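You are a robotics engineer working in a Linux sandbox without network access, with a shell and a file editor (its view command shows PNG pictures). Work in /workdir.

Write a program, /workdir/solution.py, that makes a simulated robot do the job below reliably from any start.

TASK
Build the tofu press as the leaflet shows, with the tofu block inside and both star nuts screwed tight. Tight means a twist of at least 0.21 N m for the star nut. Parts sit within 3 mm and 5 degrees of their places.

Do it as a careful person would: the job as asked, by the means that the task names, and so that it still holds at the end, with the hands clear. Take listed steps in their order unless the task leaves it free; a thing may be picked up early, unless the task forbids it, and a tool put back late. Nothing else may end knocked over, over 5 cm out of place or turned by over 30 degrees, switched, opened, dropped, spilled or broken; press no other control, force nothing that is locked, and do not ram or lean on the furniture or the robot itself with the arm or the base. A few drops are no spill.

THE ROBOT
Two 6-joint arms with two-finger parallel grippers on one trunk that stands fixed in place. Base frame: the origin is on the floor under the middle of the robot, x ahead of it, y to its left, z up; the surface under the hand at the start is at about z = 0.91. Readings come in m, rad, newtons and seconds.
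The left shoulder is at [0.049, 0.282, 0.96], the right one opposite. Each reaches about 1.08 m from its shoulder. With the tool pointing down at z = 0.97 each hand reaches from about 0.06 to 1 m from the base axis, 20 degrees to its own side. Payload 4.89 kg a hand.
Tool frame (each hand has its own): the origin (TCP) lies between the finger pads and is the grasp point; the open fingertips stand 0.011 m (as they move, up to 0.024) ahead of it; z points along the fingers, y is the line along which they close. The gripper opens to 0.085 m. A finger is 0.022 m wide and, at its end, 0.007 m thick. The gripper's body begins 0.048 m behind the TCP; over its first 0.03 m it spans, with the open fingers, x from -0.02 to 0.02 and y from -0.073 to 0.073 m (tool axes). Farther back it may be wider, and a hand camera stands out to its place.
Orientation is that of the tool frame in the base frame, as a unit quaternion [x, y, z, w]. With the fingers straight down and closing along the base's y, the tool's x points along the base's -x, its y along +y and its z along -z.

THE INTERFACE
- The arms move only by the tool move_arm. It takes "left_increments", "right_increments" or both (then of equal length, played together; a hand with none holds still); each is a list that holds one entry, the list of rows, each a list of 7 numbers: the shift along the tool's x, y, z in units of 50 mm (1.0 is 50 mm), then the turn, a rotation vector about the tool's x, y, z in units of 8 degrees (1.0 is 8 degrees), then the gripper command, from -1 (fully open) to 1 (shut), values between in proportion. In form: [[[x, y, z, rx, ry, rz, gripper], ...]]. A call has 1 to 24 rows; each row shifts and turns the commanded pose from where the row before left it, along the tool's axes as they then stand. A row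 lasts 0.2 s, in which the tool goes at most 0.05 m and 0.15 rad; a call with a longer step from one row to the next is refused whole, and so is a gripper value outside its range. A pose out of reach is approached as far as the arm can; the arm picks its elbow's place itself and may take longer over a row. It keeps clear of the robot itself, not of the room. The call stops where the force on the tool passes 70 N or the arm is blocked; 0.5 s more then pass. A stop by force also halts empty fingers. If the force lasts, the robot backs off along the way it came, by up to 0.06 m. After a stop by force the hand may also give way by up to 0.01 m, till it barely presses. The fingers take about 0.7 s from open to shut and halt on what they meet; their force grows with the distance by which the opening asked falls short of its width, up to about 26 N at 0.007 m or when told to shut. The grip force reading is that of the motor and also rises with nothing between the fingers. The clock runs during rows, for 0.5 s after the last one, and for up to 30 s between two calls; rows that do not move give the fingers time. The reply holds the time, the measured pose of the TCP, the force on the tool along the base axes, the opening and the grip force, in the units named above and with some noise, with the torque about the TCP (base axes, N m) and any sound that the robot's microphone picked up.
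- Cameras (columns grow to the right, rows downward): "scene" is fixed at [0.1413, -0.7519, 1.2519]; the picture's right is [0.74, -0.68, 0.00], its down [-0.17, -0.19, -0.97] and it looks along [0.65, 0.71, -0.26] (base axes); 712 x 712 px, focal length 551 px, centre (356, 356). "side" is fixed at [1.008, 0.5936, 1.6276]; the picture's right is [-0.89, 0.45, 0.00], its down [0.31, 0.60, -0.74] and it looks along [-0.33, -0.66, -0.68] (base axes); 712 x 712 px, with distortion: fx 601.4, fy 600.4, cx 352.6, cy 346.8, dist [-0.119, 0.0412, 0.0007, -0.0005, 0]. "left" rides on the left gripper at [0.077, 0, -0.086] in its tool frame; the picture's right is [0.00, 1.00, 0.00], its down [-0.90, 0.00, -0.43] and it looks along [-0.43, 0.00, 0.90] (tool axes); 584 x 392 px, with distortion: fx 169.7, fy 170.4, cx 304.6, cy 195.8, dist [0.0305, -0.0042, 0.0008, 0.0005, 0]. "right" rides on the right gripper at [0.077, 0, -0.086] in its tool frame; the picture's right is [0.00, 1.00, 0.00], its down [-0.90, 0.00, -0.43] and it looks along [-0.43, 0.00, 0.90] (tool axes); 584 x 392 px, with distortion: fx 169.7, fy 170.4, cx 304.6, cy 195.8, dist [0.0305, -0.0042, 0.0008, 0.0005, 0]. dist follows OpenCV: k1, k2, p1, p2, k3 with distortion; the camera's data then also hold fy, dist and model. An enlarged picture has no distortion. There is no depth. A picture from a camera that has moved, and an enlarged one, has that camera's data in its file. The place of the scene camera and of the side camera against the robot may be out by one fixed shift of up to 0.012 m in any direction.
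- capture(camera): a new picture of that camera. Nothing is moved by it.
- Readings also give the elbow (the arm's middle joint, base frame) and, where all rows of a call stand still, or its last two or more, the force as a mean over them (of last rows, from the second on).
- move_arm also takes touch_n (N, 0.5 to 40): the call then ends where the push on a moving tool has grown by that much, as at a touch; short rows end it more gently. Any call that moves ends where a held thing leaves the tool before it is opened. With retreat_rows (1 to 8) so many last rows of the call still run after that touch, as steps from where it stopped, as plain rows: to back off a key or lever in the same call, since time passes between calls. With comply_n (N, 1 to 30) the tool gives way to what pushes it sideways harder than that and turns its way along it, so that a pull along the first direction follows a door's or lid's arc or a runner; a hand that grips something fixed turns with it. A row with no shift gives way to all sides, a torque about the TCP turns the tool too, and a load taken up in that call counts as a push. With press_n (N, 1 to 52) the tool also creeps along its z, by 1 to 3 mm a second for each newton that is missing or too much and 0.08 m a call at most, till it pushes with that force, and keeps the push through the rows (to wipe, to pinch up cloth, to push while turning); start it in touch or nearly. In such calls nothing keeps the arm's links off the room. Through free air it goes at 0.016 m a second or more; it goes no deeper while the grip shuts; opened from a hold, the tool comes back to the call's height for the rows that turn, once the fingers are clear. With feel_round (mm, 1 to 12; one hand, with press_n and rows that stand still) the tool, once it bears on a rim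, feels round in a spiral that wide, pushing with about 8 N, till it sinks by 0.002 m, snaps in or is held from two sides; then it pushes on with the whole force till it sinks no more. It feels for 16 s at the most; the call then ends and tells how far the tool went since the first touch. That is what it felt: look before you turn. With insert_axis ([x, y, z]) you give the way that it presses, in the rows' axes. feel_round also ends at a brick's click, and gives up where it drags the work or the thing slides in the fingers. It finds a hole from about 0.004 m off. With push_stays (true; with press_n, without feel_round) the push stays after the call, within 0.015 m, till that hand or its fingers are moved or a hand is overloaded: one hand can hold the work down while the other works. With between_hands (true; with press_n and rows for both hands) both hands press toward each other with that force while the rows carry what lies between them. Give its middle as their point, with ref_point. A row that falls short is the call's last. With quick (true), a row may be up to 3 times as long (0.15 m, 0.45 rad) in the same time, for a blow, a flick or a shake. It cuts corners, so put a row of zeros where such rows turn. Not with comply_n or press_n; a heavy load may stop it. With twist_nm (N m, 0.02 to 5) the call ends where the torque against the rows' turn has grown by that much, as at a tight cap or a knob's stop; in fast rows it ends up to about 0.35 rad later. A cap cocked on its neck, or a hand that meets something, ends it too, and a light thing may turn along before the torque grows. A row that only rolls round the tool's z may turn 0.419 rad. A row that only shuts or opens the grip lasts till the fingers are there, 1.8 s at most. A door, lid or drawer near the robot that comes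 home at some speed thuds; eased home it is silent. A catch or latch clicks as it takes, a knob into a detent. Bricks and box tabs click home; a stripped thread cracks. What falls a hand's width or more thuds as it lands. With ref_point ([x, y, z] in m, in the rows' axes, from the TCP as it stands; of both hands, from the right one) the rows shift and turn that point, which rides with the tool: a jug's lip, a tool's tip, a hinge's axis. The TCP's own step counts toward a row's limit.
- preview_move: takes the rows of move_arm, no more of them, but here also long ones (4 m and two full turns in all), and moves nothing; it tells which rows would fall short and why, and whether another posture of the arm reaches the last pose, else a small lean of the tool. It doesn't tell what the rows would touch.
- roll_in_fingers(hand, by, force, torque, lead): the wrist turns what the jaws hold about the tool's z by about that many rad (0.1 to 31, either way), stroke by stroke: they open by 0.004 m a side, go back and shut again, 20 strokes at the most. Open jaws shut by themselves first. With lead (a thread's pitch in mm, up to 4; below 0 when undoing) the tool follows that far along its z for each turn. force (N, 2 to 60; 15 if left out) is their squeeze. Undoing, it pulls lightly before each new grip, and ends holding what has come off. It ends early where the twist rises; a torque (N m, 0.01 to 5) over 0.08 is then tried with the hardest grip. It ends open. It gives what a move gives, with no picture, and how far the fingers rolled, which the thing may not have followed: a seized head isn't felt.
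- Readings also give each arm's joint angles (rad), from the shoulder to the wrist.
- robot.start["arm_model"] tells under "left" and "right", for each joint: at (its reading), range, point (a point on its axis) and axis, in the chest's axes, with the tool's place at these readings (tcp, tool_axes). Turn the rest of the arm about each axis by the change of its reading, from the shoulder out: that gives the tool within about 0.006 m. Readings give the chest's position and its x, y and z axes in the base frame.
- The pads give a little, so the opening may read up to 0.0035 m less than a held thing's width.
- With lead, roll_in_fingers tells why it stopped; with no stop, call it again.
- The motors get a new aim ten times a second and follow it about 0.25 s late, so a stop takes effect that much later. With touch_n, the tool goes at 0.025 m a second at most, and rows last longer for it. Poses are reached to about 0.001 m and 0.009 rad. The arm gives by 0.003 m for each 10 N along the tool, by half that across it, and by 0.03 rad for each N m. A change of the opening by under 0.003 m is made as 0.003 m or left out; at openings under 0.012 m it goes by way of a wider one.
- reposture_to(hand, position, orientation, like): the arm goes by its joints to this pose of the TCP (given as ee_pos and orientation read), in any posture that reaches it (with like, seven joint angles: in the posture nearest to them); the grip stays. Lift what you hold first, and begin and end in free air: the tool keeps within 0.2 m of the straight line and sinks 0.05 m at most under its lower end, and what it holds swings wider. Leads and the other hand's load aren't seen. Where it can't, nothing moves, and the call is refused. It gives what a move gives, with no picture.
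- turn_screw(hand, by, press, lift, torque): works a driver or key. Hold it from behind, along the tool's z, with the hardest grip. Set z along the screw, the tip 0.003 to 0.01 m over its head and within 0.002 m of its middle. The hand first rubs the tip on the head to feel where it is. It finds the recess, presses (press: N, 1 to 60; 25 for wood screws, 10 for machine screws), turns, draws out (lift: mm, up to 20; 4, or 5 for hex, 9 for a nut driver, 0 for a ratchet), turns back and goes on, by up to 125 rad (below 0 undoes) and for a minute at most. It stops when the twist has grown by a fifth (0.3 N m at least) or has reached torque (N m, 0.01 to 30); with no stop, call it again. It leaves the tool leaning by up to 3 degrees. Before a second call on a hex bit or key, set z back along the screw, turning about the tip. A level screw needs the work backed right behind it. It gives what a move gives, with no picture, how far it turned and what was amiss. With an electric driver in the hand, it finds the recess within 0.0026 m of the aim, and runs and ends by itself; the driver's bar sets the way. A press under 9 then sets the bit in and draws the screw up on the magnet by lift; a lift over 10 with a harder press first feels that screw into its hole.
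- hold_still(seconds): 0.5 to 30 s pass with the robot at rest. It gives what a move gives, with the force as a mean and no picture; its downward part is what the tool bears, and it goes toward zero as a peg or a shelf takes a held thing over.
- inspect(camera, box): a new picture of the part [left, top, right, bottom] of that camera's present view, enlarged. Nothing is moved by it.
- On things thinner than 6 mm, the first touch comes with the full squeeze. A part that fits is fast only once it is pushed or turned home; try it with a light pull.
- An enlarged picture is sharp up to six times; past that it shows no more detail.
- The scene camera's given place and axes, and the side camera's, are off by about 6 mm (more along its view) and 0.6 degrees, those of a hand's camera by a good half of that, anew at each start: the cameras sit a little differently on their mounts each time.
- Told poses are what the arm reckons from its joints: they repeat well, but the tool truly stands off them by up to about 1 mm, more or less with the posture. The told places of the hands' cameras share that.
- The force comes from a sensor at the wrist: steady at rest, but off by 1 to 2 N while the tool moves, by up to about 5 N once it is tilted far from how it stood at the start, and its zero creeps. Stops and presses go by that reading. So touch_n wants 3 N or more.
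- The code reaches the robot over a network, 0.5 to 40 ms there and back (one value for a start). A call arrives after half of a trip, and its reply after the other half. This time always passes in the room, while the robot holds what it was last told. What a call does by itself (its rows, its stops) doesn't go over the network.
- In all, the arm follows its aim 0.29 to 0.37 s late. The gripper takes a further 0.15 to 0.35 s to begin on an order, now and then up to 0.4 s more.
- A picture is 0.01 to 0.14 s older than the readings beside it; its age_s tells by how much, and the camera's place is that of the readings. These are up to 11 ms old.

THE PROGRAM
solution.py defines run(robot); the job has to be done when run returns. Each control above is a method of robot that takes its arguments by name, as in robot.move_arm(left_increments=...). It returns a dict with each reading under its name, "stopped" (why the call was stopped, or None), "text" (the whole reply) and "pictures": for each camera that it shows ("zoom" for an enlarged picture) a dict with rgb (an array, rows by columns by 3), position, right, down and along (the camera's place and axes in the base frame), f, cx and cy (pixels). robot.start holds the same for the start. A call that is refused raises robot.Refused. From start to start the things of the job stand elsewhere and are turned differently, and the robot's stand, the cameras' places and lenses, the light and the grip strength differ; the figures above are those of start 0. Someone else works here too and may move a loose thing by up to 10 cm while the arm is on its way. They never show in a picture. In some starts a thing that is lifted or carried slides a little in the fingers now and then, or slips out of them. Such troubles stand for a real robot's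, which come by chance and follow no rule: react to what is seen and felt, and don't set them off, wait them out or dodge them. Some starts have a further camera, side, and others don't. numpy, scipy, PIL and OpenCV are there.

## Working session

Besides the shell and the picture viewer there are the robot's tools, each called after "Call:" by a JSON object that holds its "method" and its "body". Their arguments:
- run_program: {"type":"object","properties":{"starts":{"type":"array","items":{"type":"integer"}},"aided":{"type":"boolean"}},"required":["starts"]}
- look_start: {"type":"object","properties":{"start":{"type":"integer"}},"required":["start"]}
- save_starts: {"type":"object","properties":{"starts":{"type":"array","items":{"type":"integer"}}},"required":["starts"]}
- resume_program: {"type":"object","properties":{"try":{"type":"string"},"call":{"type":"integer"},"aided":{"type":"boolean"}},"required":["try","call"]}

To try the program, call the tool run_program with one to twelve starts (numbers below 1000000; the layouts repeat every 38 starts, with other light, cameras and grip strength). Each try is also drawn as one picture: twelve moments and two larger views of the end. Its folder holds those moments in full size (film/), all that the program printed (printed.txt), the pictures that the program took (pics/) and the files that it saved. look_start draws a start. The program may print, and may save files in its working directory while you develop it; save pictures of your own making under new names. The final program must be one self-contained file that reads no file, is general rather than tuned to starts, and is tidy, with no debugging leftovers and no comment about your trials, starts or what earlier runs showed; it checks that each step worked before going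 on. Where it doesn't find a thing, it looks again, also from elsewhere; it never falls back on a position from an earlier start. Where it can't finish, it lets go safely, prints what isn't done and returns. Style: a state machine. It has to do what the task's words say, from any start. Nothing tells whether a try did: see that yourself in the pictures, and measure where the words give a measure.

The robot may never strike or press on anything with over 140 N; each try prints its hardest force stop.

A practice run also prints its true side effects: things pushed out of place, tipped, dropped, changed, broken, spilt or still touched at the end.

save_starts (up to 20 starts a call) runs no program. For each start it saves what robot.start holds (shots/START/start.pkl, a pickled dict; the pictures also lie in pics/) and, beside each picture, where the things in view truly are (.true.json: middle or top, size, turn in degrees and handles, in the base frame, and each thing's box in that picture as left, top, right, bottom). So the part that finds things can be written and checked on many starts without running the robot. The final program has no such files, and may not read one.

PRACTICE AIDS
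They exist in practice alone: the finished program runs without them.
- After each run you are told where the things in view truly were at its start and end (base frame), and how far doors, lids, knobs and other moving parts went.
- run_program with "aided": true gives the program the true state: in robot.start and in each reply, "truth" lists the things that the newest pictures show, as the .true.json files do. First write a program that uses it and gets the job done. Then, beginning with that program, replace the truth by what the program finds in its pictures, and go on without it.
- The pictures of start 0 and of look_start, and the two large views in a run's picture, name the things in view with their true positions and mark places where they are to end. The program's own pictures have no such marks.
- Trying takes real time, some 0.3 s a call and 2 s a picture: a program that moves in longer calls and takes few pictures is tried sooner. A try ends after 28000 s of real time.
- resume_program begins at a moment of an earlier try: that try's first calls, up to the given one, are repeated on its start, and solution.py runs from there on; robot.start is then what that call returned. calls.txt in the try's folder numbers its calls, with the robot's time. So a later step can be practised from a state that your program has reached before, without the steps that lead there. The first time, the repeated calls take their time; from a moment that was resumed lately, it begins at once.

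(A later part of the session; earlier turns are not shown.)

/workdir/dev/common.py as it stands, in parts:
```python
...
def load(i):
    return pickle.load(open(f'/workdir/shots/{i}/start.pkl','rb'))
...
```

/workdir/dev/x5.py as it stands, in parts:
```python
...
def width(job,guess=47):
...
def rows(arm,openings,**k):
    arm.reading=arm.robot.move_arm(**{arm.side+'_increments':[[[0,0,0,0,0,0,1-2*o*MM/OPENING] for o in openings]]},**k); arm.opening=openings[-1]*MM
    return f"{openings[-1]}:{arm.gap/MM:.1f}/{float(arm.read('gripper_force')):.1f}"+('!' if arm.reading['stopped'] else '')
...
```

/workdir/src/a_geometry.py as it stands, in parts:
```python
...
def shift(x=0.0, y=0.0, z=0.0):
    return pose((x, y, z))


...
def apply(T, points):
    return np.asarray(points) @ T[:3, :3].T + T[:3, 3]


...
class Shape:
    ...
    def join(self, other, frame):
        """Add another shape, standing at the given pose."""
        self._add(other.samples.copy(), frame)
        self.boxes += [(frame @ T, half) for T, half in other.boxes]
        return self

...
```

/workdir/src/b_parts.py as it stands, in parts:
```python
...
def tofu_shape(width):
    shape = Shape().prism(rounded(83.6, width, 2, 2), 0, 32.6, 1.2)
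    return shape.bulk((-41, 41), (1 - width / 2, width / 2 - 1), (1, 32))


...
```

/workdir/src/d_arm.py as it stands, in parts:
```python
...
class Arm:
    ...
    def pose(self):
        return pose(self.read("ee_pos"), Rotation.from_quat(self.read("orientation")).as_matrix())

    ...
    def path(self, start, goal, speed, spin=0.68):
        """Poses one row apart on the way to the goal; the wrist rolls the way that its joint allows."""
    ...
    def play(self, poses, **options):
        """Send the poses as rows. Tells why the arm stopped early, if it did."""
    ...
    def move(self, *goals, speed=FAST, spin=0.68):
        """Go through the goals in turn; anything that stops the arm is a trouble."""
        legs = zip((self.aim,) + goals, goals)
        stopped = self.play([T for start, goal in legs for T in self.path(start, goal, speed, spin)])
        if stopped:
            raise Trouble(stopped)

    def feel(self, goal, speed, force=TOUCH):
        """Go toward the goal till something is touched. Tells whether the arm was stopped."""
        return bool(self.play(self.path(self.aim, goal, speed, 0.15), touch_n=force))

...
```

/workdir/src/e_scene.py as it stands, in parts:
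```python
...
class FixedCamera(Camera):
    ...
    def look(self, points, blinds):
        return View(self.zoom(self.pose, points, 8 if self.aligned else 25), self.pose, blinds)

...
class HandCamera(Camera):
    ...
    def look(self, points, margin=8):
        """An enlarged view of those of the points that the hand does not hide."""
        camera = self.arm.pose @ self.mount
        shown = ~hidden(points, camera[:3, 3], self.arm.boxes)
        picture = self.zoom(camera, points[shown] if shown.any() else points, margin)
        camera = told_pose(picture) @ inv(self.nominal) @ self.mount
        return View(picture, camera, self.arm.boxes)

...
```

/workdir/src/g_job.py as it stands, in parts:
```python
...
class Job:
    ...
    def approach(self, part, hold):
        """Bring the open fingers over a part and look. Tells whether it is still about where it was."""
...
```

```bash
cd /workdir; for k in 34 32 13 7 5; do echo -n "$k: "; grep -h "grip 0.0" runs/031_start$k/log.txt runs/026_start$k/log.txt 2>/dev/null | head -2 | awk '{printf "%s ",$NF}'; python3 -c "
import pickle; L=pickle.load(open('runs/038_start$k/data.pkl','rb')); print(' '.join(f'{n}{o[-1][0]:.1f}/{o[-1][2]:.1f}'+'!'*any(x[1] for x in o)+f'>{d:.1f}' for n,w,o,d in L[:27]), '| final',round(L[-1][1],1))"; done
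cat >> dev/x5.py <<'E'
def holding2(overlaps,deeper=6):
    class X(Job):
        def on_fetch(s):
            if s.step!=5: s.step=5; return State.PLAN
            part,plan=s.part,s.plan; s.use(plan.arm); arm=s.arm
            s.approach(part,plan); goal=shift(z=-deeper*MM)@part.pose@plan.tool
            arm.move(shift(z=25*MM)@goal,speed=CARRY); arm.feel(goal,SLOW); w=width(s); out=[]
            for d in overlaps:
                rows(arm,[w+.8]); r=rows(arm,[w-d]); o=f"{d}:{w-arm.gap/MM:.1f}/{r.split('/')[1]}"
                z0=arm.pose[2,3]; arm.play(arm.path(arm.aim,shift(z=10*MM)@goal,SLOW))
                for k in range(2):
                    r=c_vision.fit([s.camera.look(apply(shift(z=10*MM),part.points))],tofu_shape(arm.gap/MM-.5),shift(z=6*MM)@part.pose,(),7*MM,SLID,axes=UPRIGHT)
                    up=(r.pose-part.pose)[2,3]; o+=f" {(arm.pose[2,3]-z0-up)/MM:.1f}"
                    if k==0: arm.play([arm.aim]*72)
                arm.play(arm.path(arm.aim,shift(z=-max(0,up-1.5*MM))@arm.aim,SLOW))
                rows(arm,[w+8]); arm.move(goal,speed=SLOW); rows(arm,[w+8]*4); v=width(s,w-3); out.append(o+(f' DENT {w-v:.1f}' if w-v>.3 else '')); w=v
            print(' | '.join(out),w)
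            return State.DONE
        def on_pull(s): s.step=5; return State.PLAN
    return X
E
cat > solution.py <<'E'
import sys; sys.path[:0]=['/workdir/dev']
from x5 import *
def run(robot): hooks.run(robot,holding2([3,3.5,4,4,4.5,4.5,5,5,5.5,5.5,6]))
E
```

```text
34: 32.8 32.6 D7.2/3.8>0.6 E4.9/2.1>-0.5 A7.1/2.4>0.8 B6.3/3.3>-0.6 C5.7/2.2>0.4 A5.7/0.5!>2.6 D7.0/3.7>0.7 B5.1/2.1!>2.5 C5.7/2.6>0.5 E4.1/1.4!>0.9 E3.9/1.8!>1.0 B5.6/1.7!>2.3 A4.8/2.7!>2.0 C4.5/1.3!>1.3 D6.3/4.5>0.6 B4.9/1.5!>2.2 C-3.5/0.5!>-0.3 D6.5/5.5>0.6 E4.0/2.8>-0.2 A6.5/7.7>0.5 C3.3/5.8!>1.4 D6.2/7.6>0.6 E5.7/6.7>-0.4 B2.2/0.1!>2.0 A2.8/1.6!>2.0 D5.1/7.1>-0.3 B1.9/0.1!>1.3 | final 29.2
32: 27.7 27.8 A4.5/0.4!>2.1 B6.5/2.7>0.4 E4.4/1.8>-0.4 D4.9/2.7>0.5 C6.1/3.4!>-0.3 A4.2/0.7!>1.9 B6.0/3.0>-0.3 D4.9/2.5>0.5 E5.8/2.5>-0.6 C5.2/2.1>0.6 A5.1/2.0>-0.5 C5.6/2.9>0.4 D6.4/2.9>-0.5 B6.4/3.2>0.6 E3.8/2.0>-0.5 E4.4/2.2>0.5 C3.9/1.1!>0.8 B6.1/3.2>0.5 D4.6/2.6>-0.5 A6.2/3.0>0.6 D4.9/2.5>-0.7 C4.4/1.3!>-0.2 B6.3/3.6>0.6 A4.8/2.4>-0.5 E5.3/2.4>0.5 A4.8/2.2>-0.4 C6.1/2.8>0.4 | final 42.0
13: 34.6 33.9 B6.1/2.3>0.3 A5.1/3.0>-3.9 C4.4/1.0>3.7 D6.8/3.5>0.3 E4.2/1.4>-0.5 C5.9/2.4>0.4 E5.5/2.0>0.2 A6.4/3.6>-0.4 D6.5/2.4>0.3 B6.2/2.0>-0.3 E5.8/2.1>0.4 C-4.1/1.5!>-0.4 D5.0/1.8>0.3 A5.0/2.1>-0.4 B6.2/2.5>0.5 B5.4/0.5!>2.5 A5.1/2.6>0.2 C3.4/0.6!>1.0 D5.1/1.8>0.5 E4.6/2.5>-0.5 D4.7/2.4>0.3 C5.2/3.1>-0.2 E4.2/1.7>0.2 B5.5/3.2>0.2 A4.7/2.8>-0.5 B5.2/2.0!>2.0 A5.1/1.1!>1.7 | final 39.1
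7: 33.0 33.0 B5.5/2.3>0.4 C4.2/1.5>-0.0 E4.2/1.8!>0.1 A5.0/2.2!>0.1 D3.7/0.2!>1.9 B4.9/2.2>-0.3 C4.9/1.7>0.3 E4.3/1.6>0.2 D5.4/1.4!>1.1 A5.4/1.8>0.3 A10.0/15.1>1.7 C4.7/2.4>-0.4 E4.4/1.5>0.3 B5.3/2.1!>0.4 D4.3/1.7!>0.9 E4.0/1.4>0.4 A4.8/2.4>-0.4 D4.6/2.2>0.2 C4.7/1.8>-0.3 B5.0/2.8>0.4 D5.0/2.2>-0.3 E3.4/1.3!>0.5 C4.4/1.6>0.2 B5.1/2.7>-0.3 A4.8/3.4>0.2 A5.2/2.3>-0.2 D4.4/1.9>0.1 | final 43.2
5: 35.7 35.8 E5.3/2.7>0.5 C4.8/2.2>0.1 B5.9/2.9>-0.6 D4.5/1.8>0.4 A6.5/3.3>0.4 D4.5/2.2>-0.7 B7.6/3.1>0.6 A5.0/2.6>-0.4 C5.1/2.1!>0.4 E3.9/1.1>-0.5 A5.2/1.7>0.3 B5.7/2.5>-0.2 C5.1/1.9>0.2 D6.1/2.5>-0.3 E3.9/1.6>0.2 A5.3/2.0>-0.3 E4.0/1.8>0.5 B5.5/2.7>-0.2 D5.0/2.5>0.2 C5.2/1.6>0.1 E4.3/1.8>-0.5 C5.1/1.5>0.4 D5.2/1.9>0.1 A5.0/2.5>-0.4 B5.8/2.6>0.3 C5.1/1.8!>-0.5 E4.4/1.4!>0.2 | final 52.3
```

Call:
{"method": "run_program", "body": {"starts": [34,5,29], "aided": true}}

```text
start 34: the program ran to its end; ended at 401 s after 184 calls; force stops 0; side effects: none; picture: runs/039_start34/film.png
truly, at the start (base frame, m): press base middle [0.701, -0.093, 0.967], turned -133.0 degrees; long mould board middle [0.883, 0.076, 0.943], turned -138.0 degrees; short mould board middle [0.825, 0.142, 0.94], turned -138.0 degrees; long mould board middle [0.912, 0.043, 0.943], turned -138.0 degrees; short mould board middle [0.854, 0.109, 0.94], turned -138.0 degrees; drain grid middle [0.506, -0.368, 0.914], turned -124.0 degrees; tofu block middle [0.521, -0.179, 0.931], turned -152.0 degrees; pressing lid middle [0.607, -0.245, 0.926], turned -147.0 degrees; press bar middle [0.637, 0.009, 0.917], turned -126.0 degrees; star nut middle [0.376, -0.271, 0.921], turned 8.0 degrees; star nut middle [0.427, -0.306, 0.921], turned -121.0 degrees; tofu dish middle [0.521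, -0.179, 0.915], turned -152.0 degrees; trivet middle [0.672, -0.431, 0.919], turned -135.0 degrees; measuring jug middle [0.834, -0.269, 0.982], turned -105.0 degrees
truly, at the end (base frame, m): press base middle [0.701, -0.093, 0.967], turned -133.0 degrees; long mould board middle [0.883, 0.076, 0.943], turned -138.0 degrees; short mould board middle [0.825, 0.142, 0.94], turned -138.0 degrees; long mould board middle [0.912, 0.043, 0.943], turned -138.0 degrees; short mould board middle [0.854, 0.109, 0.94], turned -138.0 degrees; drain grid middle [0.506, -0.368, 0.914], turned -124.0 degrees; tofu block middle [0.522, -0.179, 0.931], turned -152.0 degrees; pressing lid middle [0.607, -0.245, 0.926], turned -147.0 degrees; press bar middle [0.637, 0.009, 0.917], turned -126.0 degrees; star nut middle [0.376, -0.271, 0.921], turned 8.0 degrees; star nut middle [0.427, -0.306, 0.921], turned -121.0 degrees; tofu dish middle [0.521, -0.179, 0.915], turned -152.0 degrees; trivet middle [0.672, -0.431, 0.919], turned -135.0 degrees; measuring jug middle [0.834, -0.269, 0.982], turned -105.0 degrees; kitchen scale tare button middle [0.883, -0.098, 0.929], slid to -0.0 (shut 0.0, open 0.002); board rack middle [0.868, 0.093, 0.916], turned -138.0 degrees
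truly, parts that move: kitchen scale tare button slides from 0 (shut) to 2 (open) mm: -0 at the start, -0 to -0 on the way, -0 at the end
3:3.5/1.0 1.5 8.6 | 3.5:4.0/2.0 -0.5 -0.4 | 4:4.1/1.4 -0.7 -0.9 DENT 0.5 | 4:4.8/2.2 -0.7 -0.8 | 4.5:3.6/0.0! 9.5 9.5 DENT 2.0 | 4.5:5.1/1.8 -1.1 -1.2 | 5:4.5/1.7 -0.6 -0.6 | 5:4.6/1.5 -0.5 -0.4 | 5.5:4.8/2.2 -1.1 -1.1 | 5.5:6.0/2.4 -0.5 -0.4 DENT 0.4 | 6:7.2/3.9 -0.7 -0.7 49.93

start 5: the program ran to its end; ended at 342 s after 166 calls; force stops 0; side effects: none; picture: runs/039_start5/film.png
truly, at the start (base frame, m): press base middle [0.746, 0.095, 0.967], turned -147.0 degrees; long mould board middle [0.926, 0.257, 0.943], turned -145.0 degrees; short mould board middle [0.876, 0.329, 0.94], turned -145.0 degrees; long mould board middle [0.951, 0.221, 0.943], turned -145.0 degrees; short mould board middle [0.901, 0.293, 0.94], turned -145.0 degrees; drain grid middle [0.558, -0.187, 0.914], turned -142.0 degrees; tofu block middle [0.525, 0.011, 0.931], turned -129.0 degrees; pressing lid middle [0.628, -0.097, 0.926], turned -53.0 degrees; press bar middle [0.676, 0.177, 0.917], turned -135.0 degrees; star nut middle [0.463, -0.062, 0.921], turned -151.0 degrees; star nut middle [0.431, -0.127, 0.921], turned -173.0 degrees; tofu dish middle [0.525, 0.011, 0.915], turned -129.0 degrees
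truly, at the end (base frame, m): press base middle [0.746, 0.095, 0.967], turned -147.0 degrees; long mould board middle [0.926, 0.257, 0.943], turned -145.0 degrees; short mould board middle [0.876, 0.329, 0.94], turned -145.0 degrees; long mould board middle [0.951, 0.221, 0.943], turned -145.0 degrees; short mould board middle [0.901, 0.293, 0.94], turned -145.0 degrees; drain grid middle [0.558, -0.187, 0.914], turned -142.0 degrees; tofu block middle [0.525, 0.01, 0.931], turned -130.0 degrees; pressing lid middle [0.628, -0.097, 0.926], turned -53.0 degrees; press bar middle [0.676, 0.177, 0.917], turned -135.0 degrees; star nut middle [0.463, -0.062, 0.921], turned -151.0 degrees; star nut middle [0.431, -0.127, 0.921], turned -173.0 degrees; tofu dish middle [0.525, 0.011, 0.915], turned -129.0 degrees; trivet middle [0.707, -0.254, 0.919], turned -135.0 degrees; measuring jug middle [0.87, -0.092, 0.982], turned -105.0 degrees; kitchen scale tare button middle [0.919, 0.079, 0.929], slid to -0.0 (shut 0.0, open 0.002)
truly, parts that move: kitchen scale tare button slides from 0 (shut) to 2 (open) mm: -0 at the start, -0 to -0 on the way, -0 at the end
3:4.2/1.1 -0.5 -0.4 | 3.5:4.7/1.9 -0.7 -0.7 | 4:3.8/1.2 -0.4 -0.3 | 4:5.5/2.4 -0.7 -0.8 | 4.5:5.0/2.2 -0.8 -0.9 DENT 0.4 | 4.5:4.2/1.6 -1.0 -0.9 | 5:5.8/2.4 -0.7 -0.4 | 5:6.3/3.2 -1.0 -0.9 | 5.5:5.1/2.0 -1.1 -0.9 DENT 0.4 | 5.5:6.3/2.2 -1.2 -1.6 | 6:5.5/1.8 -0.7 -0.6 52.44

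start 29: the program ran to its end; ended at 320 s after 160 calls; force stops 0; side effects: none; picture: runs/039_start29/film.png
truly, at the start (base frame, m): press base middle [0.722, 0.091, 0.967], turned -134.0 degrees; long mould board middle [0.937, 0.252, 0.943], turned -141.0 degrees; short mould board middle [0.882, 0.321, 0.94], turned -141.0 degrees; long mould board middle [0.965, 0.218, 0.943], turned -141.0 degrees; short mould board middle [0.91, 0.287, 0.94], turned -141.0 degrees; drain grid middle [0.557, -0.179, 0.914], turned -167.0 degrees; tofu block middle [0.527, 0.017, 0.931], turned -141.0 degrees; pressing lid middle [0.632, -0.078, 0.926], turned -89.0 degrees; press bar middle [0.667, 0.176, 0.917], turned -139.0 degrees; star nut middle [0.475, -0.138, 0.921], turned -52.0 degrees; star nut middle [0.402, -0.071, 0.921], turned 141.0 degrees; tofu dish middle [0.527, 0.017, 0.915], turned -141.0 degrees
truly, at the end (base frame, m): press base middle [0.722, 0.091, 0.967], turned -134.0 degrees; long mould board middle [0.937, 0.252, 0.943], turned -141.0 degrees; short mould board middle [0.882, 0.321, 0.94], turned -141.0 degrees; long mould board middle [0.965, 0.218, 0.943], turned -141.0 degrees; short mould board middle [0.91, 0.287, 0.94], turned -141.0 degrees; drain grid middle [0.557, -0.179, 0.914], turned -167.0 degrees; tofu block middle [0.526, 0.017, 0.931], turned -141.0 degrees; pressing lid middle [0.632, -0.078, 0.926], turned -89.0 degrees; press bar middle [0.667, 0.176, 0.917], turned -139.0 degrees; star nut middle [0.475, -0.138, 0.921], turned -52.0 degrees; star nut middle [0.402, -0.071, 0.921], turned 141.0 degrees; tofu dish middle [0.527, 0.017, 0.915], turned -141.0 degrees; trivet middle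 [0.707, -0.254, 0.919], turned -135.0 degrees; measuring jug middle [0.87, -0.092, 0.982], turned -105.0 degrees; kitchen scale tare button middle [0.919, 0.079, 0.929], slid to -0.0 (shut 0.0, open 0.002)
truly, parts that move: kitchen scale tare button slides from 0 (shut) to 2 (open) mm: -0 at the start, -0 to -0 on the way, -0 at the end
3:2.9/1.1 1.6 7.0 | 3.5:3.9/1.2 -0.8 -0.8 | 4:3.5/0.7 0.1 -0.1 | 4:3.5/1.2 -0.4 0.1 DENT 0.3 | 4.5:3.5/1.1 11.2 11.2 DENT 0.4 | 4.5:4.1/1.2 -1.0 -1.0 | 5:3.8/1.6 8.7 8.6 DENT 0.3 | 5:4.1/1.1! 1.7 8.6 DENT 1.0 | 5.5:4.6/1.5 4.7 4.5 | 5.5:4.6/2.1 -0.8 -0.7 | 6:6.6/8.4 0.5 0.8 DENT 1.3 49.7
```

```bash
cd /workdir; wc -l src/*.py dev/*.py; cat src/a_geometry.py src/b_parts.py
```

```text
   193 src/a_geometry.py
   122 src/b_parts.py
   224 src/c_vision.py
   240 src/d_arm.py
   218 src/e_scene.py
   149 src/f_plan.py
   347 src/g_job.py
   159 dev/ba.py
    11 dev/common.py
    21 dev/cstat.py
    17 dev/hb.py
   101 dev/hooks.py
    46 dev/lib0.py
    38 dev/lib1.py
    17 dev/m1.py
    21 dev/m2.py
    13 dev/m3.py
    19 dev/m4.py
    21 dev/m5.py
    10 dev/mont.py
    10 dev/plot.py
    28 dev/pt.py
    19 dev/q.py
    36 dev/reach.py
    16 dev/reach2.py
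    24 dev/rect.py
    16 dev/rk.py
    34 dev/show.py
     2 dev/stub.py
     5 dev/sub.py
    25 dev/sumlog.py
     9 dev/t1.py
    27 dev/tc.py
    15 dev/tf.py
    12 dev/tw.py
    35 dev/vt.py
    19 dev/x1.py
    16 dev/x1a.py
    17 dev/x1b.py
    10 dev/x1c.py
    41 dev/x2.py
    11 dev/x2a.py
    12 dev/x2b.py
     9 dev/x2c.py
    31 dev/x2d.py
    10 dev/x2e.py
    42 dev/x3.py
    22 dev/x3a.py
    34 dev/x4.py
   129 dev/x5.py
     8 dev/x5a.py
    11 dev/z1.py
    14 dev/z2.py
    18 dev/z3.py
  2754 total
import collections
import enum
import itertools
import math

import cv2
import numpy as np
from scipy import ndimage
from scipy.optimize import least_squares
from scipy.spatial.transform import Rotation

MM = 1e-3
DEG = math.pi / 180
UP = np.array([0.0, 0.0, 1.0])


# ---------------------------------------------------------------------------
# Poses are 4 x 4 matrices
# ---------------------------------------------------------------------------

def pose(position=(0, 0, 0), rotation=np.eye(3)):
    T = np.eye(4)
    T[:3, :3] = rotation
    T[:3, 3] = position
    return T


def shift(x=0.0, y=0.0, z=0.0):
    return pose((x, y, z))


def turn(x=0.0, y=0.0, z=0.0):
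    return pose(rotation=Rotation.from_rotvec([x, y, z]).as_matrix())


def twist(v):
    return shift(*v[:3]) @ turn(*v[3:])


def untwist(T):
    return np.r_[T[:3, 3], Rotation.from_matrix(T[:3, :3]).as_rotvec()]


def inv(T):
    return np.linalg.inv(T)


def apply(T, points):
    return np.asarray(points) @ T[:3, :3].T + T[:3, 3]


def about(point, move):
    """A move along the base axes that turns about the given point."""
    return shift(*point) @ move @ shift(*-np.asarray(point))


def heading(T):
    return math.atan2(T[1, 0], T[0, 0])


def wrap(angle, period=2 * math.pi):
    return (angle + period / 2) % period - period / 2


def unit(v):
    v = np.asarray(v, float)
    return v / np.maximum(np.linalg.norm(v, axis=-1, keepdims=True), 1e-12)


def norm(v):
    return float(np.linalg.norm(v))


# ---------------------------------------------------------------------------
# Edge models
# ---------------------------------------------------------------------------

def rounded(length, width, radius, steps=4):
    """Anticlockwise outline of a rectangle with round corners."""
    points = []
    for k, (sx, sy) in enumerate([(1, 1), (-1, 1), (-1, -1), (1, -1)]):
        for a in (np.linspace(0, 90, steps + 1) if radius else [0]):
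            a = (a + 90 * k) * DEG
            points.append([sx * (length / 2 - radius) + radius * math.cos(a),
                           sy * (width / 2 - radius) + radius * math.sin(a)])
    return np.array(points)


def circle(radius, count=24):
    a = np.arange(count) * 2 * math.pi / count
    return np.c_[np.cos(a), np.sin(a)] * np.reshape(radius, (-1, 1))


class Shape:
    """Points along a part's edges and the boxes that its bulk fills. Built in mm, kept in m."""

    def __init__(self, spacing=2.5):
        self.spacing = spacing
        self.samples = np.zeros((0, 14))
        self.boxes = []

    point = property(lambda self: self.samples[:, 0:3])
    tangent = property(lambda self: self.samples[:, 3:6])
    face_a = property(lambda self: self.samples[:, 6:9])
    face_b = property(lambda self: self.samples[:, 9:12])
    convex = property(lambda self: self.samples[:, 12] > 0)
    span = property(lambda self: self.samples[:, 13])

    def prism(self, outline, bottom, top, chamfer=0.0, frame=np.eye(4), hole=False, rims=(True, True)):
        """Add the edges of an outline drawn from bottom to top, its rims chamfered."""
        ring = np.c_[outline, np.zeros(len(outline))][::-1 if hole else 1]
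        out = np.cross(unit(np.roll(ring, -1, 0) - ring), UP)
        before = np.roll(out, 1, 0)
        inner = ring - chamfer * (out + before) / (1 + (out * before).sum(1))[:, None]
        rows = []

        def edge(p, q, a, b, convex, count):
            along = (np.arange(count)[:, None] + 0.5) / count
            rest = np.r_[unit(q - p), a, b, convex, norm(q - p) / count * MM]
            rows.append(np.c_[(p + along * (q - p)) * MM, np.tile(rest, (count, 1))])

        for i in range(len(ring)):
            j = (i + 1) % len(ring)
            count = max(1, round(norm(ring[j] - ring[i]) / self.spacing))
            for z, sense, shown in ((bottom, -1, rims[0]), (top, 1, rims[1])):
                cap = sense * UP
                if not shown:
                    edge(ring[i] + z * UP, ring[j] + z * UP, out[i], -cap, False, count)
                elif chamfer:
                    bevel = unit(out[i] + cap)
                    low = z * UP - chamfer * cap
                    edge(inner[i] + z * UP, inner[j] + z * UP, cap, bevel, True, count)
                    edge(ring[i] + low, ring[j] + low, bevel, out[i], True, count)
                else:
                    edge(ring[i] + z * UP, ring[j] + z * UP, cap, out[i], True, count)
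            edge(ring[i] + (bottom + chamfer) * UP, ring[i] + (top - chamfer) * UP, before[i], out[i],
                 np.cross(before[i], out[i])[2] > 0, max(1, round((top - bottom) / self.spacing)))
        self._add(np.vstack(rows), frame)
        return self

    def bulk(self, xs, ys, zs, frame=np.eye(4)):
        """Add a box that hides what lies behind it."""
        low, high = np.sort(np.array([xs, ys, zs], float), 1).T * MM
        self.boxes.append((frame @ shift(*(low + high) / 2), (high - low) / 2))
        return self

    def column(self, radius, zs, frame=np.eye(4)):
        """Add the bulk of an upright cylinder."""
        side = (-0.68 * radius, 0.68 * radius)
        return self.bulk(side, side, zs, frame).bulk(side, side, zs, frame @ turn(z=math.pi / 4))

    def join(self, other, frame):
        """Add another shape, standing at the given pose."""
        self._add(other.samples.copy(), frame)
        self.boxes += [(frame @ T, half) for T, half in other.boxes]
        return self

    def _add(self, rows, frame):
        for k in range(0, 12, 3):
            rows[:, k:k + 3] = rows[:, k:k + 3] @ frame[:3, :3].T
        rows[:, :3] += frame[:3, 3]
        self.samples = np.vstack([self.samples, rows])

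    def boxes_at(self, T):
        return [(T @ B, half) for B, half in self.boxes]


def hidden(points, eye, boxes):
    """Which points have a box between them and the eye."""
    result = np.zeros(len(points), bool)
    for T, half in boxes:
        origin = (eye - T[:3, 3]) @ T[:3, :3]
        ray = (points - eye) @ T[:3, :3]
        ray[np.abs(ray) < 1e-9] = 1e-9
        a, b = (-half - origin) / ray, (half - origin) / ray
        enter, leave = np.minimum(a, b).max(1), np.maximum(a, b).min(1)
        result |= (0 < enter) & (enter < leave) & (enter < 0.997)
    return result


def clearance(points, boxes):
    """The least distance from any of the points to any of the boxes; below zero one lies inside."""
    least = np.inf
    for T, half in boxes if len(points) else []:
        out = np.abs((points - T[:3, 3]) @ T[:3, :3]) - half
        least = min(least, (np.linalg.norm(np.maximum(out, 0), axis=1) + np.minimum(out.max(1), 0)).min())
    return least


def lattice(boxes, steps=(-1, 1)):
    """Points spread through each box, by default its corners."""
    spread = np.array(list(itertools.product(steps, repeat=3)))
    return np.vstack([apply(T, spread * half) for T, half in boxes] or [np.zeros((0, 3))])
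from a_geometry import *  # build:drop


# ---------------------------------------------------------------------------
# The kit. Each part's frame lies in the middle of its underside, x along its length.
# ---------------------------------------------------------------------------

COUNTER = 0.91
DECK, GROOVE_FLOOR, GROOVE_Y, WALL_TOP = 20, 14, 34, 70
POST_X, SHOULDER, STUD_TOP = 86, 94, 114
NOTCH_X, NOTCH_DEPTH, SLOT = 50.4, 25, 10.8
RACK_FLOOR, DISH_FLOOR = 5, 5
RACK_SLOTS = {"long board": (22, 66), "short board": (-22, -66)}


def base_shape():
    shape = Shape().prism(rounded(212, 116, 6), 3, DECK, 1)
    shape.bulk((-103, 103), (-57, 57), (0, GROOVE_FLOOR - 1)).bulk((-103, 103), (-28, 28), (0, DECK - 0.6))
    for side in (-1, 1):
        groove = rounded(136.8, SLOT, 0) + [0, side * GROOVE_Y]
        shape.prism(groove, GROOVE_FLOOR, DECK, 1, hole=True, rims=(False, True))
        shape.bulk((-103, 103), (side * 40, side * 57), (0, DECK - 0.6))
        shape.bulk((side * 69, side * 105), (-55, 55), (0, DECK - 0.6))
        post = shift(side * POST_X * MM)
        for radius, bottom, top in ((9, DECK, SHOULDER), (4, SHOULDER, STUD_TOP)):
            shape.prism(circle(radius), bottom, top, 0.8, post, rims=(False, True))
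            shape.column(radius, (bottom, top - 0.6), post)
    return shape


def rack_shape():
    shape = Shape().prism(rounded(154, 164, 6), 1, 13, 1).bulk((-75, 75), (-80, 80), (0, 12.4))
    for name, length in (("long board", 140), ("short board", 108)):
        for y in RACK_SLOTS[name]:
            shape.prism(rounded(length, 11, 0) + [0, y], RACK_FLOOR, 13, 1, hole=True, rims=(False, True))
    return shape


def board_shape(length, height, notch, notches_up):
    end, a, b, low = length / 2, notch - SLOT / 2, notch + SLOT / 2, height - NOTCH_DEPTH
    half = np.array([(end, 0), (end, height), (b + 1.2, height), (b, height - 1.2), (b, low),
                     (a, low), (a, height - 1.2), (a - 1.2, height)])
    frame = turn(x=math.pi / 2) if notches_up else shift(z=height * MM) @ turn(x=-math.pi / 2)
    shape = Shape().prism(np.vstack([half, half[::-1] * [-1, 1]]), -5, 5, 1, frame)
    for left, right, top in ((-end, end, low), (-a, a, height), (b, end, height), (-end, -b, height)):
        shape.bulk((left + 0.9, right - 0.9), (0.9, top - 1), (-4.1, 4.1), frame)
    return shape


def grid_shape():
    shape = Shape().prism(rounded(88, 55, 2, 2), 0, 9, 1).bulk((-43, 43), (-26.5, 26.5), (1.2, 7.8))
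    for x in range(-30, 31, 15):
        shape.prism(rounded(4, 38, 0) + [x, 0], 0, 9, 1, hole=True)
    return shape


def tofu_shape(width):
    shape = Shape().prism(rounded(83.6, width, 2, 2), 0, 32.6, 1.2)
    return shape.bulk((-41, 41), (1 - width / 2, width / 2 - 1), (1, 32))


def lid_shape():
    shape = Shape().prism(rounded(88, 55, 2, 2), 0, 10, 1).bulk((-43, 43), (-26.5, 26.5), (0.6, 9.4))
    shape.prism(rounded(52, 22, 1.5, 2), 10, 31, 1, rims=(False, True))
    return shape.bulk((-25.3, 25.3), (-10.3, 10.3), (10, 30.3))


def bar_shape():
    shape = Shape().prism(rounded(204, 26, 8), 0, 14, 1.2).bulk((-99, 99), (-12, 12), (1.3, 12.7))
    for side in (-1, 1):
        shape.prism(circle(4.7, 16) + [side * POST_X, 0], 0, 14, 1.2, hole=True)
    return shape


def nut_shape():
    """A six-lobed knob on a boss; two of its flats face along y."""
    lobes = 15.6 + 1.63 * np.cos(np.arange(48) * math.pi / 4)
    shape = Shape().prism(circle(lobes, 48), 10, 23, 1).prism(circle(9), 0, 10)
    return shape.column(14, (10.6, 22.4)).column(9, (0, 10))


Grip = collections.namedtuple("Grip", "width height offsets tilts squeeze", defaults=((0,), (0,), (0,)))


class Kind:
    """A sort of part: its looks, the turn after which it looks the same, and how it is held and built in.

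    The proof is the share of its edges that a picture must bear out. A grip tells the width between the pads,
    the fingertips' height on the part, the offsets along it and the tilts of the hand, the best first, and the
    openings to shut to, one after another. The entry is the height on the base at which the part begins to go
    in, and the play is how far it may be off there.
    """

    def __init__(self, name, shape, colours, proof, period=math.pi, grip=None, seats=(), entry=0, play=0, push=8):
        self.name, self.shape, self.colours, self.proof = name, shape, colours, proof
        self.period, self.grip = period, grip
        self.seats = [shift(x * MM, y * MM, z * MM) @ turn(z=yaw * DEG) for x, y, z, yaw in seats]
        self.entry, self.play, self.push = entry * MM, play * MM, push
        self.size = shape.point.max(0) * [2, 2, 1]
        self.turns = [turn(z=k * period) for k in range(round(2 * math.pi / period))]


BASE = Kind("base", base_shape(), ["brown"], 0.47, grip=Grip(18, 72, (-POST_X,), (0, 15, 30)))
RACK = Kind("rack", rack_shape(), ["brown", "orange", "yellow"], 0.47, 2 * math.pi)
LONG = Kind("long board", board_shape(136, 56, NOTCH_X, True), ["orange"], 0.55,
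            grip=Grip(10, 32, (0, -12, 12, -24), (20, 10, 30, 0, 38, -12)),
            seats=[(0, y, GROOVE_FLOOR, 0) for y in (-GROOVE_Y, GROOVE_Y)], entry=DECK, play=0.4)
SHORT = Kind("short board", board_shape(104, 50, GROOVE_Y, False), ["yellow"], 0.55,
             grip=Grip(10, 36, (-2.5, 0), (30, 25, 35)),
             seats=[(x, 0, DECK, 90) for x in (-NOTCH_X, NOTCH_X)], entry=WALL_TOP, play=0.4)
GRID = Kind("drain grid", grid_shape(), ["orange"], 0.68, grip=Grip(55, 3.5, (0, -8, 8, -16), (0, 8, -8)),
            seats=[(0, 0, DECK, 0)], entry=WALL_TOP, play=0.4)
TOFU = Kind("tofu", tofu_shape(51.8), ["white"], 0.6,
            grip=Grip(52, 21, (0, -8), (0, 10, -10, 20), (55, 51.6, 48.2, 44.8)),
            seats=[(0, 0, 29, 0)], entry=WALL_TOP, play=1.0, push=3)
LID = Kind("lid", lid_shape(), ["orange", "yellow"], 0.58, grip=Grip(22, 15, (0, -8), (0, 10, -10, 20)),
           seats=[(0, 0, 62, 0)], entry=WALL_TOP, play=0.6, push=4)
BAR = Kind("bar", bar_shape(), ["yellow"], 0.54, grip=Grip(26, 3.5, (0, -10), (0, 10, -10)),
           seats=[(0, 0, SHOULDER, 0)], entry=STUD_TOP, play=0.5)
NUT = Kind("star nut", nut_shape(), ["red"], 0.6, math.pi / 3, grip=Grip(29.7, 9),
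           seats=[(x, 0, 108, 0) for x in (-POST_X, POST_X)], entry=STUD_TOP, play=0.5)
LEAFLET = [LONG, LONG, SHORT, SHORT, GRID, TOFU, LID, BAR, NUT, NUT]
```

```bash
cd /workdir; cat src/c_vision.py
```

```text
from b_parts import *  # build:drop


# ---------------------------------------------------------------------------
# Finding edge models in pictures
# ---------------------------------------------------------------------------

# Ranges of lightness, chroma and hue in CIE Lab, and how softly each range ends.
COLOURS = {"red": ((20, 75), (36, 99), (10, 41)),
           "brown": ((20, 62), (17, 35), (36, 57)),
           "orange": ((30, 88), (28, 60), (49, 69)),
           "yellow": ((45, 100), (24, 55), (64, 112)),
           "white": ((70, 100), (0, 17), (-180, 180))}
COLOUR_MARGIN = (20, 9, 9)
WORKSPACE = np.array([[0.12, -0.7], [1.2, 0.7]])

# How far a pose may be off its guess: shifts along x, y, z and turns about them.
FLAT = np.array([20 * MM, 20 * MM, 0, 0, 0, 10 * DEG])
LOOSE = np.array([20 * MM, 20 * MM, 6 * MM, 4 * DEG, 4 * DEG, 10 * DEG])
IN_PLANE, UPRIGHT = (0, 1, 5), (0, 2, 4)


def likeness(lab, colours):
    """How well Lab values fit any of the named colours, from 0 to 1."""
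    values = (lab[..., 0], np.hypot(lab[..., 1], lab[..., 2]), np.degrees(np.arctan2(lab[..., 2], lab[..., 1])))
    return np.max([np.prod([np.clip(1 + np.minimum(v - low, high - v) / margin, 0, 1)
                            for v, (low, high), margin in zip(values, COLOURS[name], COLOUR_MARGIN)], 0)
                   for name in colours], 0).astype(np.float32)


class View:
    """An undistorted picture, its camera's pose and the boxes of the hand that stands in its way."""

    def __init__(self, picture, camera, blinds=()):
        lab = cv2.cvtColor(np.asarray(picture["rgb"], np.float32) / 255, cv2.COLOR_RGB2Lab)
        self.lab = cv2.GaussianBlur(lab, (0, 0), 0.7)
        self.size = np.array(lab.shape[1::-1])
        self.f, self.centre = picture["f"], np.array([picture["cx"], picture["cy"]]) - 0.5
        self.camera, self.blinds = camera, list(blinds)

    eye = property(lambda self: self.camera[:3, 3])

    def project(self, points):
        local = apply(inv(self.camera), points)
        return local[..., :2] / np.maximum(local[..., 2:], 1e-3) * self.f + self.centre

    def frames(self, points):
        pixels = self.project(points)
        return ((pixels > 3) & (pixels < self.size - 4)).all(-1)

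    def sees(self, points, boxes):
        return self.frames(points) & ~hidden(points, self.eye, self.blinds + list(boxes))

    def sample(self, pixels, method=cv2.INTER_LINEAR):
        pixels = pixels.astype(np.float32)
        return cv2.remap(self.lab, pixels[..., 0], pixels[..., 1], method, borderMode=cv2.BORDER_REPLICATE)

    def tint(self, shape, T, boxes, colours):
        """How much of a shape's bulk shows one of the colours."""
        points = lattice(shape.boxes_at(T), (-0.6, 0, 0.6))
        points = points[self.sees(points, boxes)]
        return float(likeness(self.sample(self.project(points)[None]), colours).mean()) if len(points) else 0.0


def edges_across(view, pixels, along, across, width):
    """The places and strengths of the strongest edges on a line across each pixel."""
    steps = np.arange(-2 * width, 2 * width + 1) / 2
    line = pixels[:, None] + steps[:, None] * across[:, None]
    profile = sum(view.sample(line + k * along[:, None], cv2.INTER_CUBIC) for k in (-0.4, -0.2, 0, 0.2, 0.4)) / 5
    slope = np.linalg.norm(profile[:, 2:] - profile[:, :-2], axis=2)
    slope *= 50 / np.clip(profile[:, 1:-1, 0], 25, 50)
    before, middle, after = slope[:, :-2], slope[:, 1:-1], slope[:, 2:]
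    peak = middle * ((middle > before) & (middle >= after) & (middle > 0.8))
    place = steps[2:-2] + 0.25 * (before - after) / np.minimum(before - 2 * middle + after, -1e-6)
    best = np.argsort(-peak, axis=1)[:, :max(4, width // 3)]
    peak = np.take_along_axis(peak, best, 1)
    return np.take_along_axis(place, best, 1), peak ** 2 / (peak ** 2 + 2.5 ** 2)


class Trace:
    """The edges that some views show across each visible edge point of a shape."""

    def __init__(self, views, shape, T, boxes, reach):
        self.whole = 0.0
        found = [self._follow(view, shape, T, boxes, reach) for view in views]
        self.points, self.weight, self.pixel, self.lever = (np.concatenate([f[k] for f in found]) for k in range(4))
        peaks = max(f[4].shape[1] for f in found)
        self.offset, self.strength = (np.vstack([np.pad(f[k], ((0, 0), (0, peaks - f[k].shape[1]))) for f in found])
                                      for k in (4, 5))

    def _follow(self, view, shape, T, boxes, reach):
        toward = unit(apply(inv(T), view.eye) - shape.point)
        a, b = (toward * shape.face_a).sum(1), (toward * shape.face_b).sum(1)
        outline = (a * b < 0) & shape.convex
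        crease = (a > 0.05) & (b > 0.05) & ((shape.face_a * shape.face_b).sum(1) < 0.8)
        index = np.flatnonzero(outline | crease)
        index = index[~hidden(apply(T, shape.point[index]), view.eye, shape.boxes_at(T))]
        weight = np.where(outline, 1.0, 0.4) * shape.span / (2.5 * MM)
        self.whole += weight[index].sum()
        index = index[view.sees(apply(T, shape.point[index]), boxes)]
        points = apply(T, shape.point[index])
        pixels, local = view.project(points), apply(inv(view.camera), points)
        along = view.project(points + shape.tangent[index] @ T[:3, :3].T * MM) - pixels
        across = unit(along)[:, ::-1] * [1, -1]
        pixel = local[:, 2] / view.f
        lever = np.c_[across, -(across * local[:, :2]).sum(1) / local[:, 2]] @ view.camera[:3, :3].T
        place = strength = np.zeros((0, 1))
        if len(index):
            along = unit(along) * np.maximum(np.linalg.norm(along, axis=1) * shape.span[index] / MM, 3)[:, None]
            place, strength = edges_across(view, pixels, along, across, min(int(reach / np.median(pixel)) + 5, 150))
        return points, weight[index], pixel, lever, place * pixel[:, None], strength

    def jacobian(self, frame):
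        """How far each point moves across its edge as the shape shifts and turns in the frame."""
        lever = self.lever @ frame[:3, :3]
        return np.c_[lever, np.cross(apply(inv(frame), self.points), lever)]

    def match(self, moved, gate):
        """For each point, moved across its edge by so much: the way to the best edge near it, and its worth."""
        error = self.offset - moved[:, None]
        worth = self.strength * np.exp(-0.5 * (error / np.maximum(gate, 0.8 * self.pixel)[:, None]) ** 2)
        best = np.arange(len(moved)), worth.argmax(1)
        return error[best], worth[best]

    def sweep(self, frame, axes, reach):
        """The best of all moves along three axes of the frame that shift no point by much more than the reach."""
        J = self.jacobian(frame)[:, axes]
        cell = max(reach / 9, 0.35 * MM, 0.7 * np.median(self.pixel))
        count = math.ceil(reach / cell)
        scale = cell / np.where(np.array(axes) < 3, 1.0, np.maximum(np.percentile(np.abs(J), 90, axis=0), 5 * MM))
        moves = np.array(list(itertools.product(range(-count, count + 1), repeat=3)), float)
        bins = np.arange(-4 * count, 4 * count + 1) * cell / 2
        ridge = np.array([self.match(np.full(len(J), place), 0.7 * cell)[1] for place in bins]).T
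        ridge = (ridge * self.weight[:, None]).astype(np.float32)
        some = slice(None, None, 1 + len(J) // 500)
        column = np.rint((moves * scale) @ J[some].T / (cell / 2)).astype(int) + 4 * count
        score = ridge[some][np.arange(column.shape[1]), column.clip(0, len(bins) - 1)].sum(1)
        score *= 1 - 0.04 * (moves ** 2).sum(1) / count ** 2
        move = np.zeros(6)
        move[list(axes)] = moves[score.argmax()] * scale
        return move, cell


Fit = collections.namedtuple("Fit", "pose support firm seen information")


def fit(views, shape, T, boxes=(), reach=6 * MM, sigma=FLAT, pivot=np.eye(4), axes=IN_PLANE):
    """Move a shape from its guessed pose till its edges lie on those of the views.

    The freedoms are counted in the pivot frame, given in the shape's own. Tells the pose, the share of the
    visible edges that the views bear out, that share for the direction of the shift that is borne out least,
    the share of the edges that is visible, and the information on the freedoms.
    """
    start = frame = T @ pivot
    prior = 1 / np.maximum(sigma, 1e-6) ** 2
    gate = reach / 2
    for stage in range(4):
        trace = Trace(views, shape, frame @ inv(pivot), boxes, 1.5 * reach if stage == 0 else 3 * gate)
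        if len(trace.weight) < 12:
            return Fit(T, 0.0, 0.0, 0.0, np.zeros((6, 6)))
        move = np.zeros(6)
        if stage == 0 and reach > 1.2 * MM:
            move, gate = trace.sweep(frame, axes, reach)
        J, drift = trace.jacobian(frame), untwist(inv(start) @ frame)
        for _ in range(4):
            error, worth = trace.match(J @ move, gate)
            weight = worth * trace.weight / np.maximum(0.6 * MM, 1.5 * trace.pixel) ** 2
            information = J.T @ (J * weight[:, None])
            move += np.linalg.solve(information + np.diag(prior), J.T @ (weight * error) - prior * (drift + move))
        frame = frame @ twist(move)
        gate = max(0.55 * gate, 0.25 * MM)
    worth = trace.match(J @ move, 0.35 * MM)[1]
    support = float(np.average(worth, weights=trace.weight))
    pull = trace.weight[:, None] * (trace.lever @ frame[:3, :2]) ** 2
    firm = float(((worth @ pull + support) / (pull.sum(0) + 1)).min())
    return Fit(frame @ inv(pivot), support, firm, trace.weight.sum() / trace.whole, information)


def top_outline(shape, rest):
    """The height at which a resting shape has most of its upward edges, and which points lie there."""
    points, R = apply(rest, shape.point), rest[:3, :3]
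    upward = (np.maximum(shape.face_a @ R[2], shape.face_b @ R[2]) > 0.95) & shape.convex
    heights = points[upward, 2]
    level = max(np.unique(heights.round(3)), key=lambda z: shape.span[upward][np.abs(heights - z) < MM].sum())
    return level, upward & (np.abs(points[:, 2] - level) < MM)


def candidates(view, shape, rest, colours, period, count):
    """Poses on the counter at which the top outline and colour of a resting shape suit the picture best."""
    level, chosen = top_outline(shape, rest)
    outline, tangent = apply(rest, shape.point[chosen])[:, :2], shape.tangent[chosen] @ rest[:2, :3].T
    radius = np.linalg.norm(outline, axis=1).max()
    cell = np.clip(radius / 30, 2 * MM, 3.5 * MM)
    xs, ys = (np.arange(low, high, cell) for low, high in WORKSPACE.T)
    ground = np.dstack([*np.meshgrid(xs, ys), np.full((len(ys), len(xs)), level)])
    framed = view.frames(ground)
    if framed.sum() < 100:
        return []
    window = ndimage.find_objects(framed.astype(int))[0]
    ground, framed = ground[window], framed[window]
    plan = cv2.GaussianBlur(view.sample(view.project(ground)), (0, 0), 0.6)
    dy, dx = np.gradient(plan, axis=(0, 1))
    energy = (dx * dx + dy * dy).sum(2) + 3.0 ** 2
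    layers = [cv2.GaussianBlur((layer.sum(2) / energy * framed).astype(np.float32), (0, 0), 0.6)
              for layer in (dy * dy - dx * dx, -2 * dx * dy)] + [likeness(plan, colours) * framed]
    half = math.ceil(radius / cell) + 1
    yaws = np.linspace(0, period, math.ceil(period * radius / (1.5 * cell)), endpoint=False)
    best, best_yaw = np.zeros(framed.shape, np.float32), np.zeros(framed.shape)
    for yaw in yaws:
        spots = np.rint(outline @ turn(z=yaw)[:2, :2].T / cell).astype(np.int32) + half
        angle = 2 * (np.arctan2(tangent[:, 1], tangent[:, 0]) + yaw)
        kernels = np.zeros((3, 2 * half + 1, 2 * half + 1), np.float32)
        for kernel, wave in zip(kernels, (np.cos(angle), np.sin(angle))):
            np.add.at(kernel, (spots[:, 1], spots[:, 0]), wave * shape.span[chosen] / shape.span[chosen].sum())
        cv2.fillConvexPoly(kernels[2], cv2.convexHull(spots), 1.0)
        kernels[2] /= kernels[2].sum()
        a, b, colour = (cv2.filter2D(layer, -1, kernel, borderType=cv2.BORDER_CONSTANT)
                        for layer, kernel in zip(layers, kernels))
        score = (a + b) * np.minimum(colour + 0.05, 0.8)
        best_yaw[score > best] = yaw
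        best = np.maximum(best, score)
    rows, columns = np.nonzero((best == ndimage.maximum_filter(best, 9)) & (best > 0.08))
    order = np.argsort(-best[rows, columns])[:count]
    return [shift(*ground[r, c, :2]) @ turn(z=best_yaw[r, c]) @ rest for r, c in zip(rows[order], columns[order])]
```

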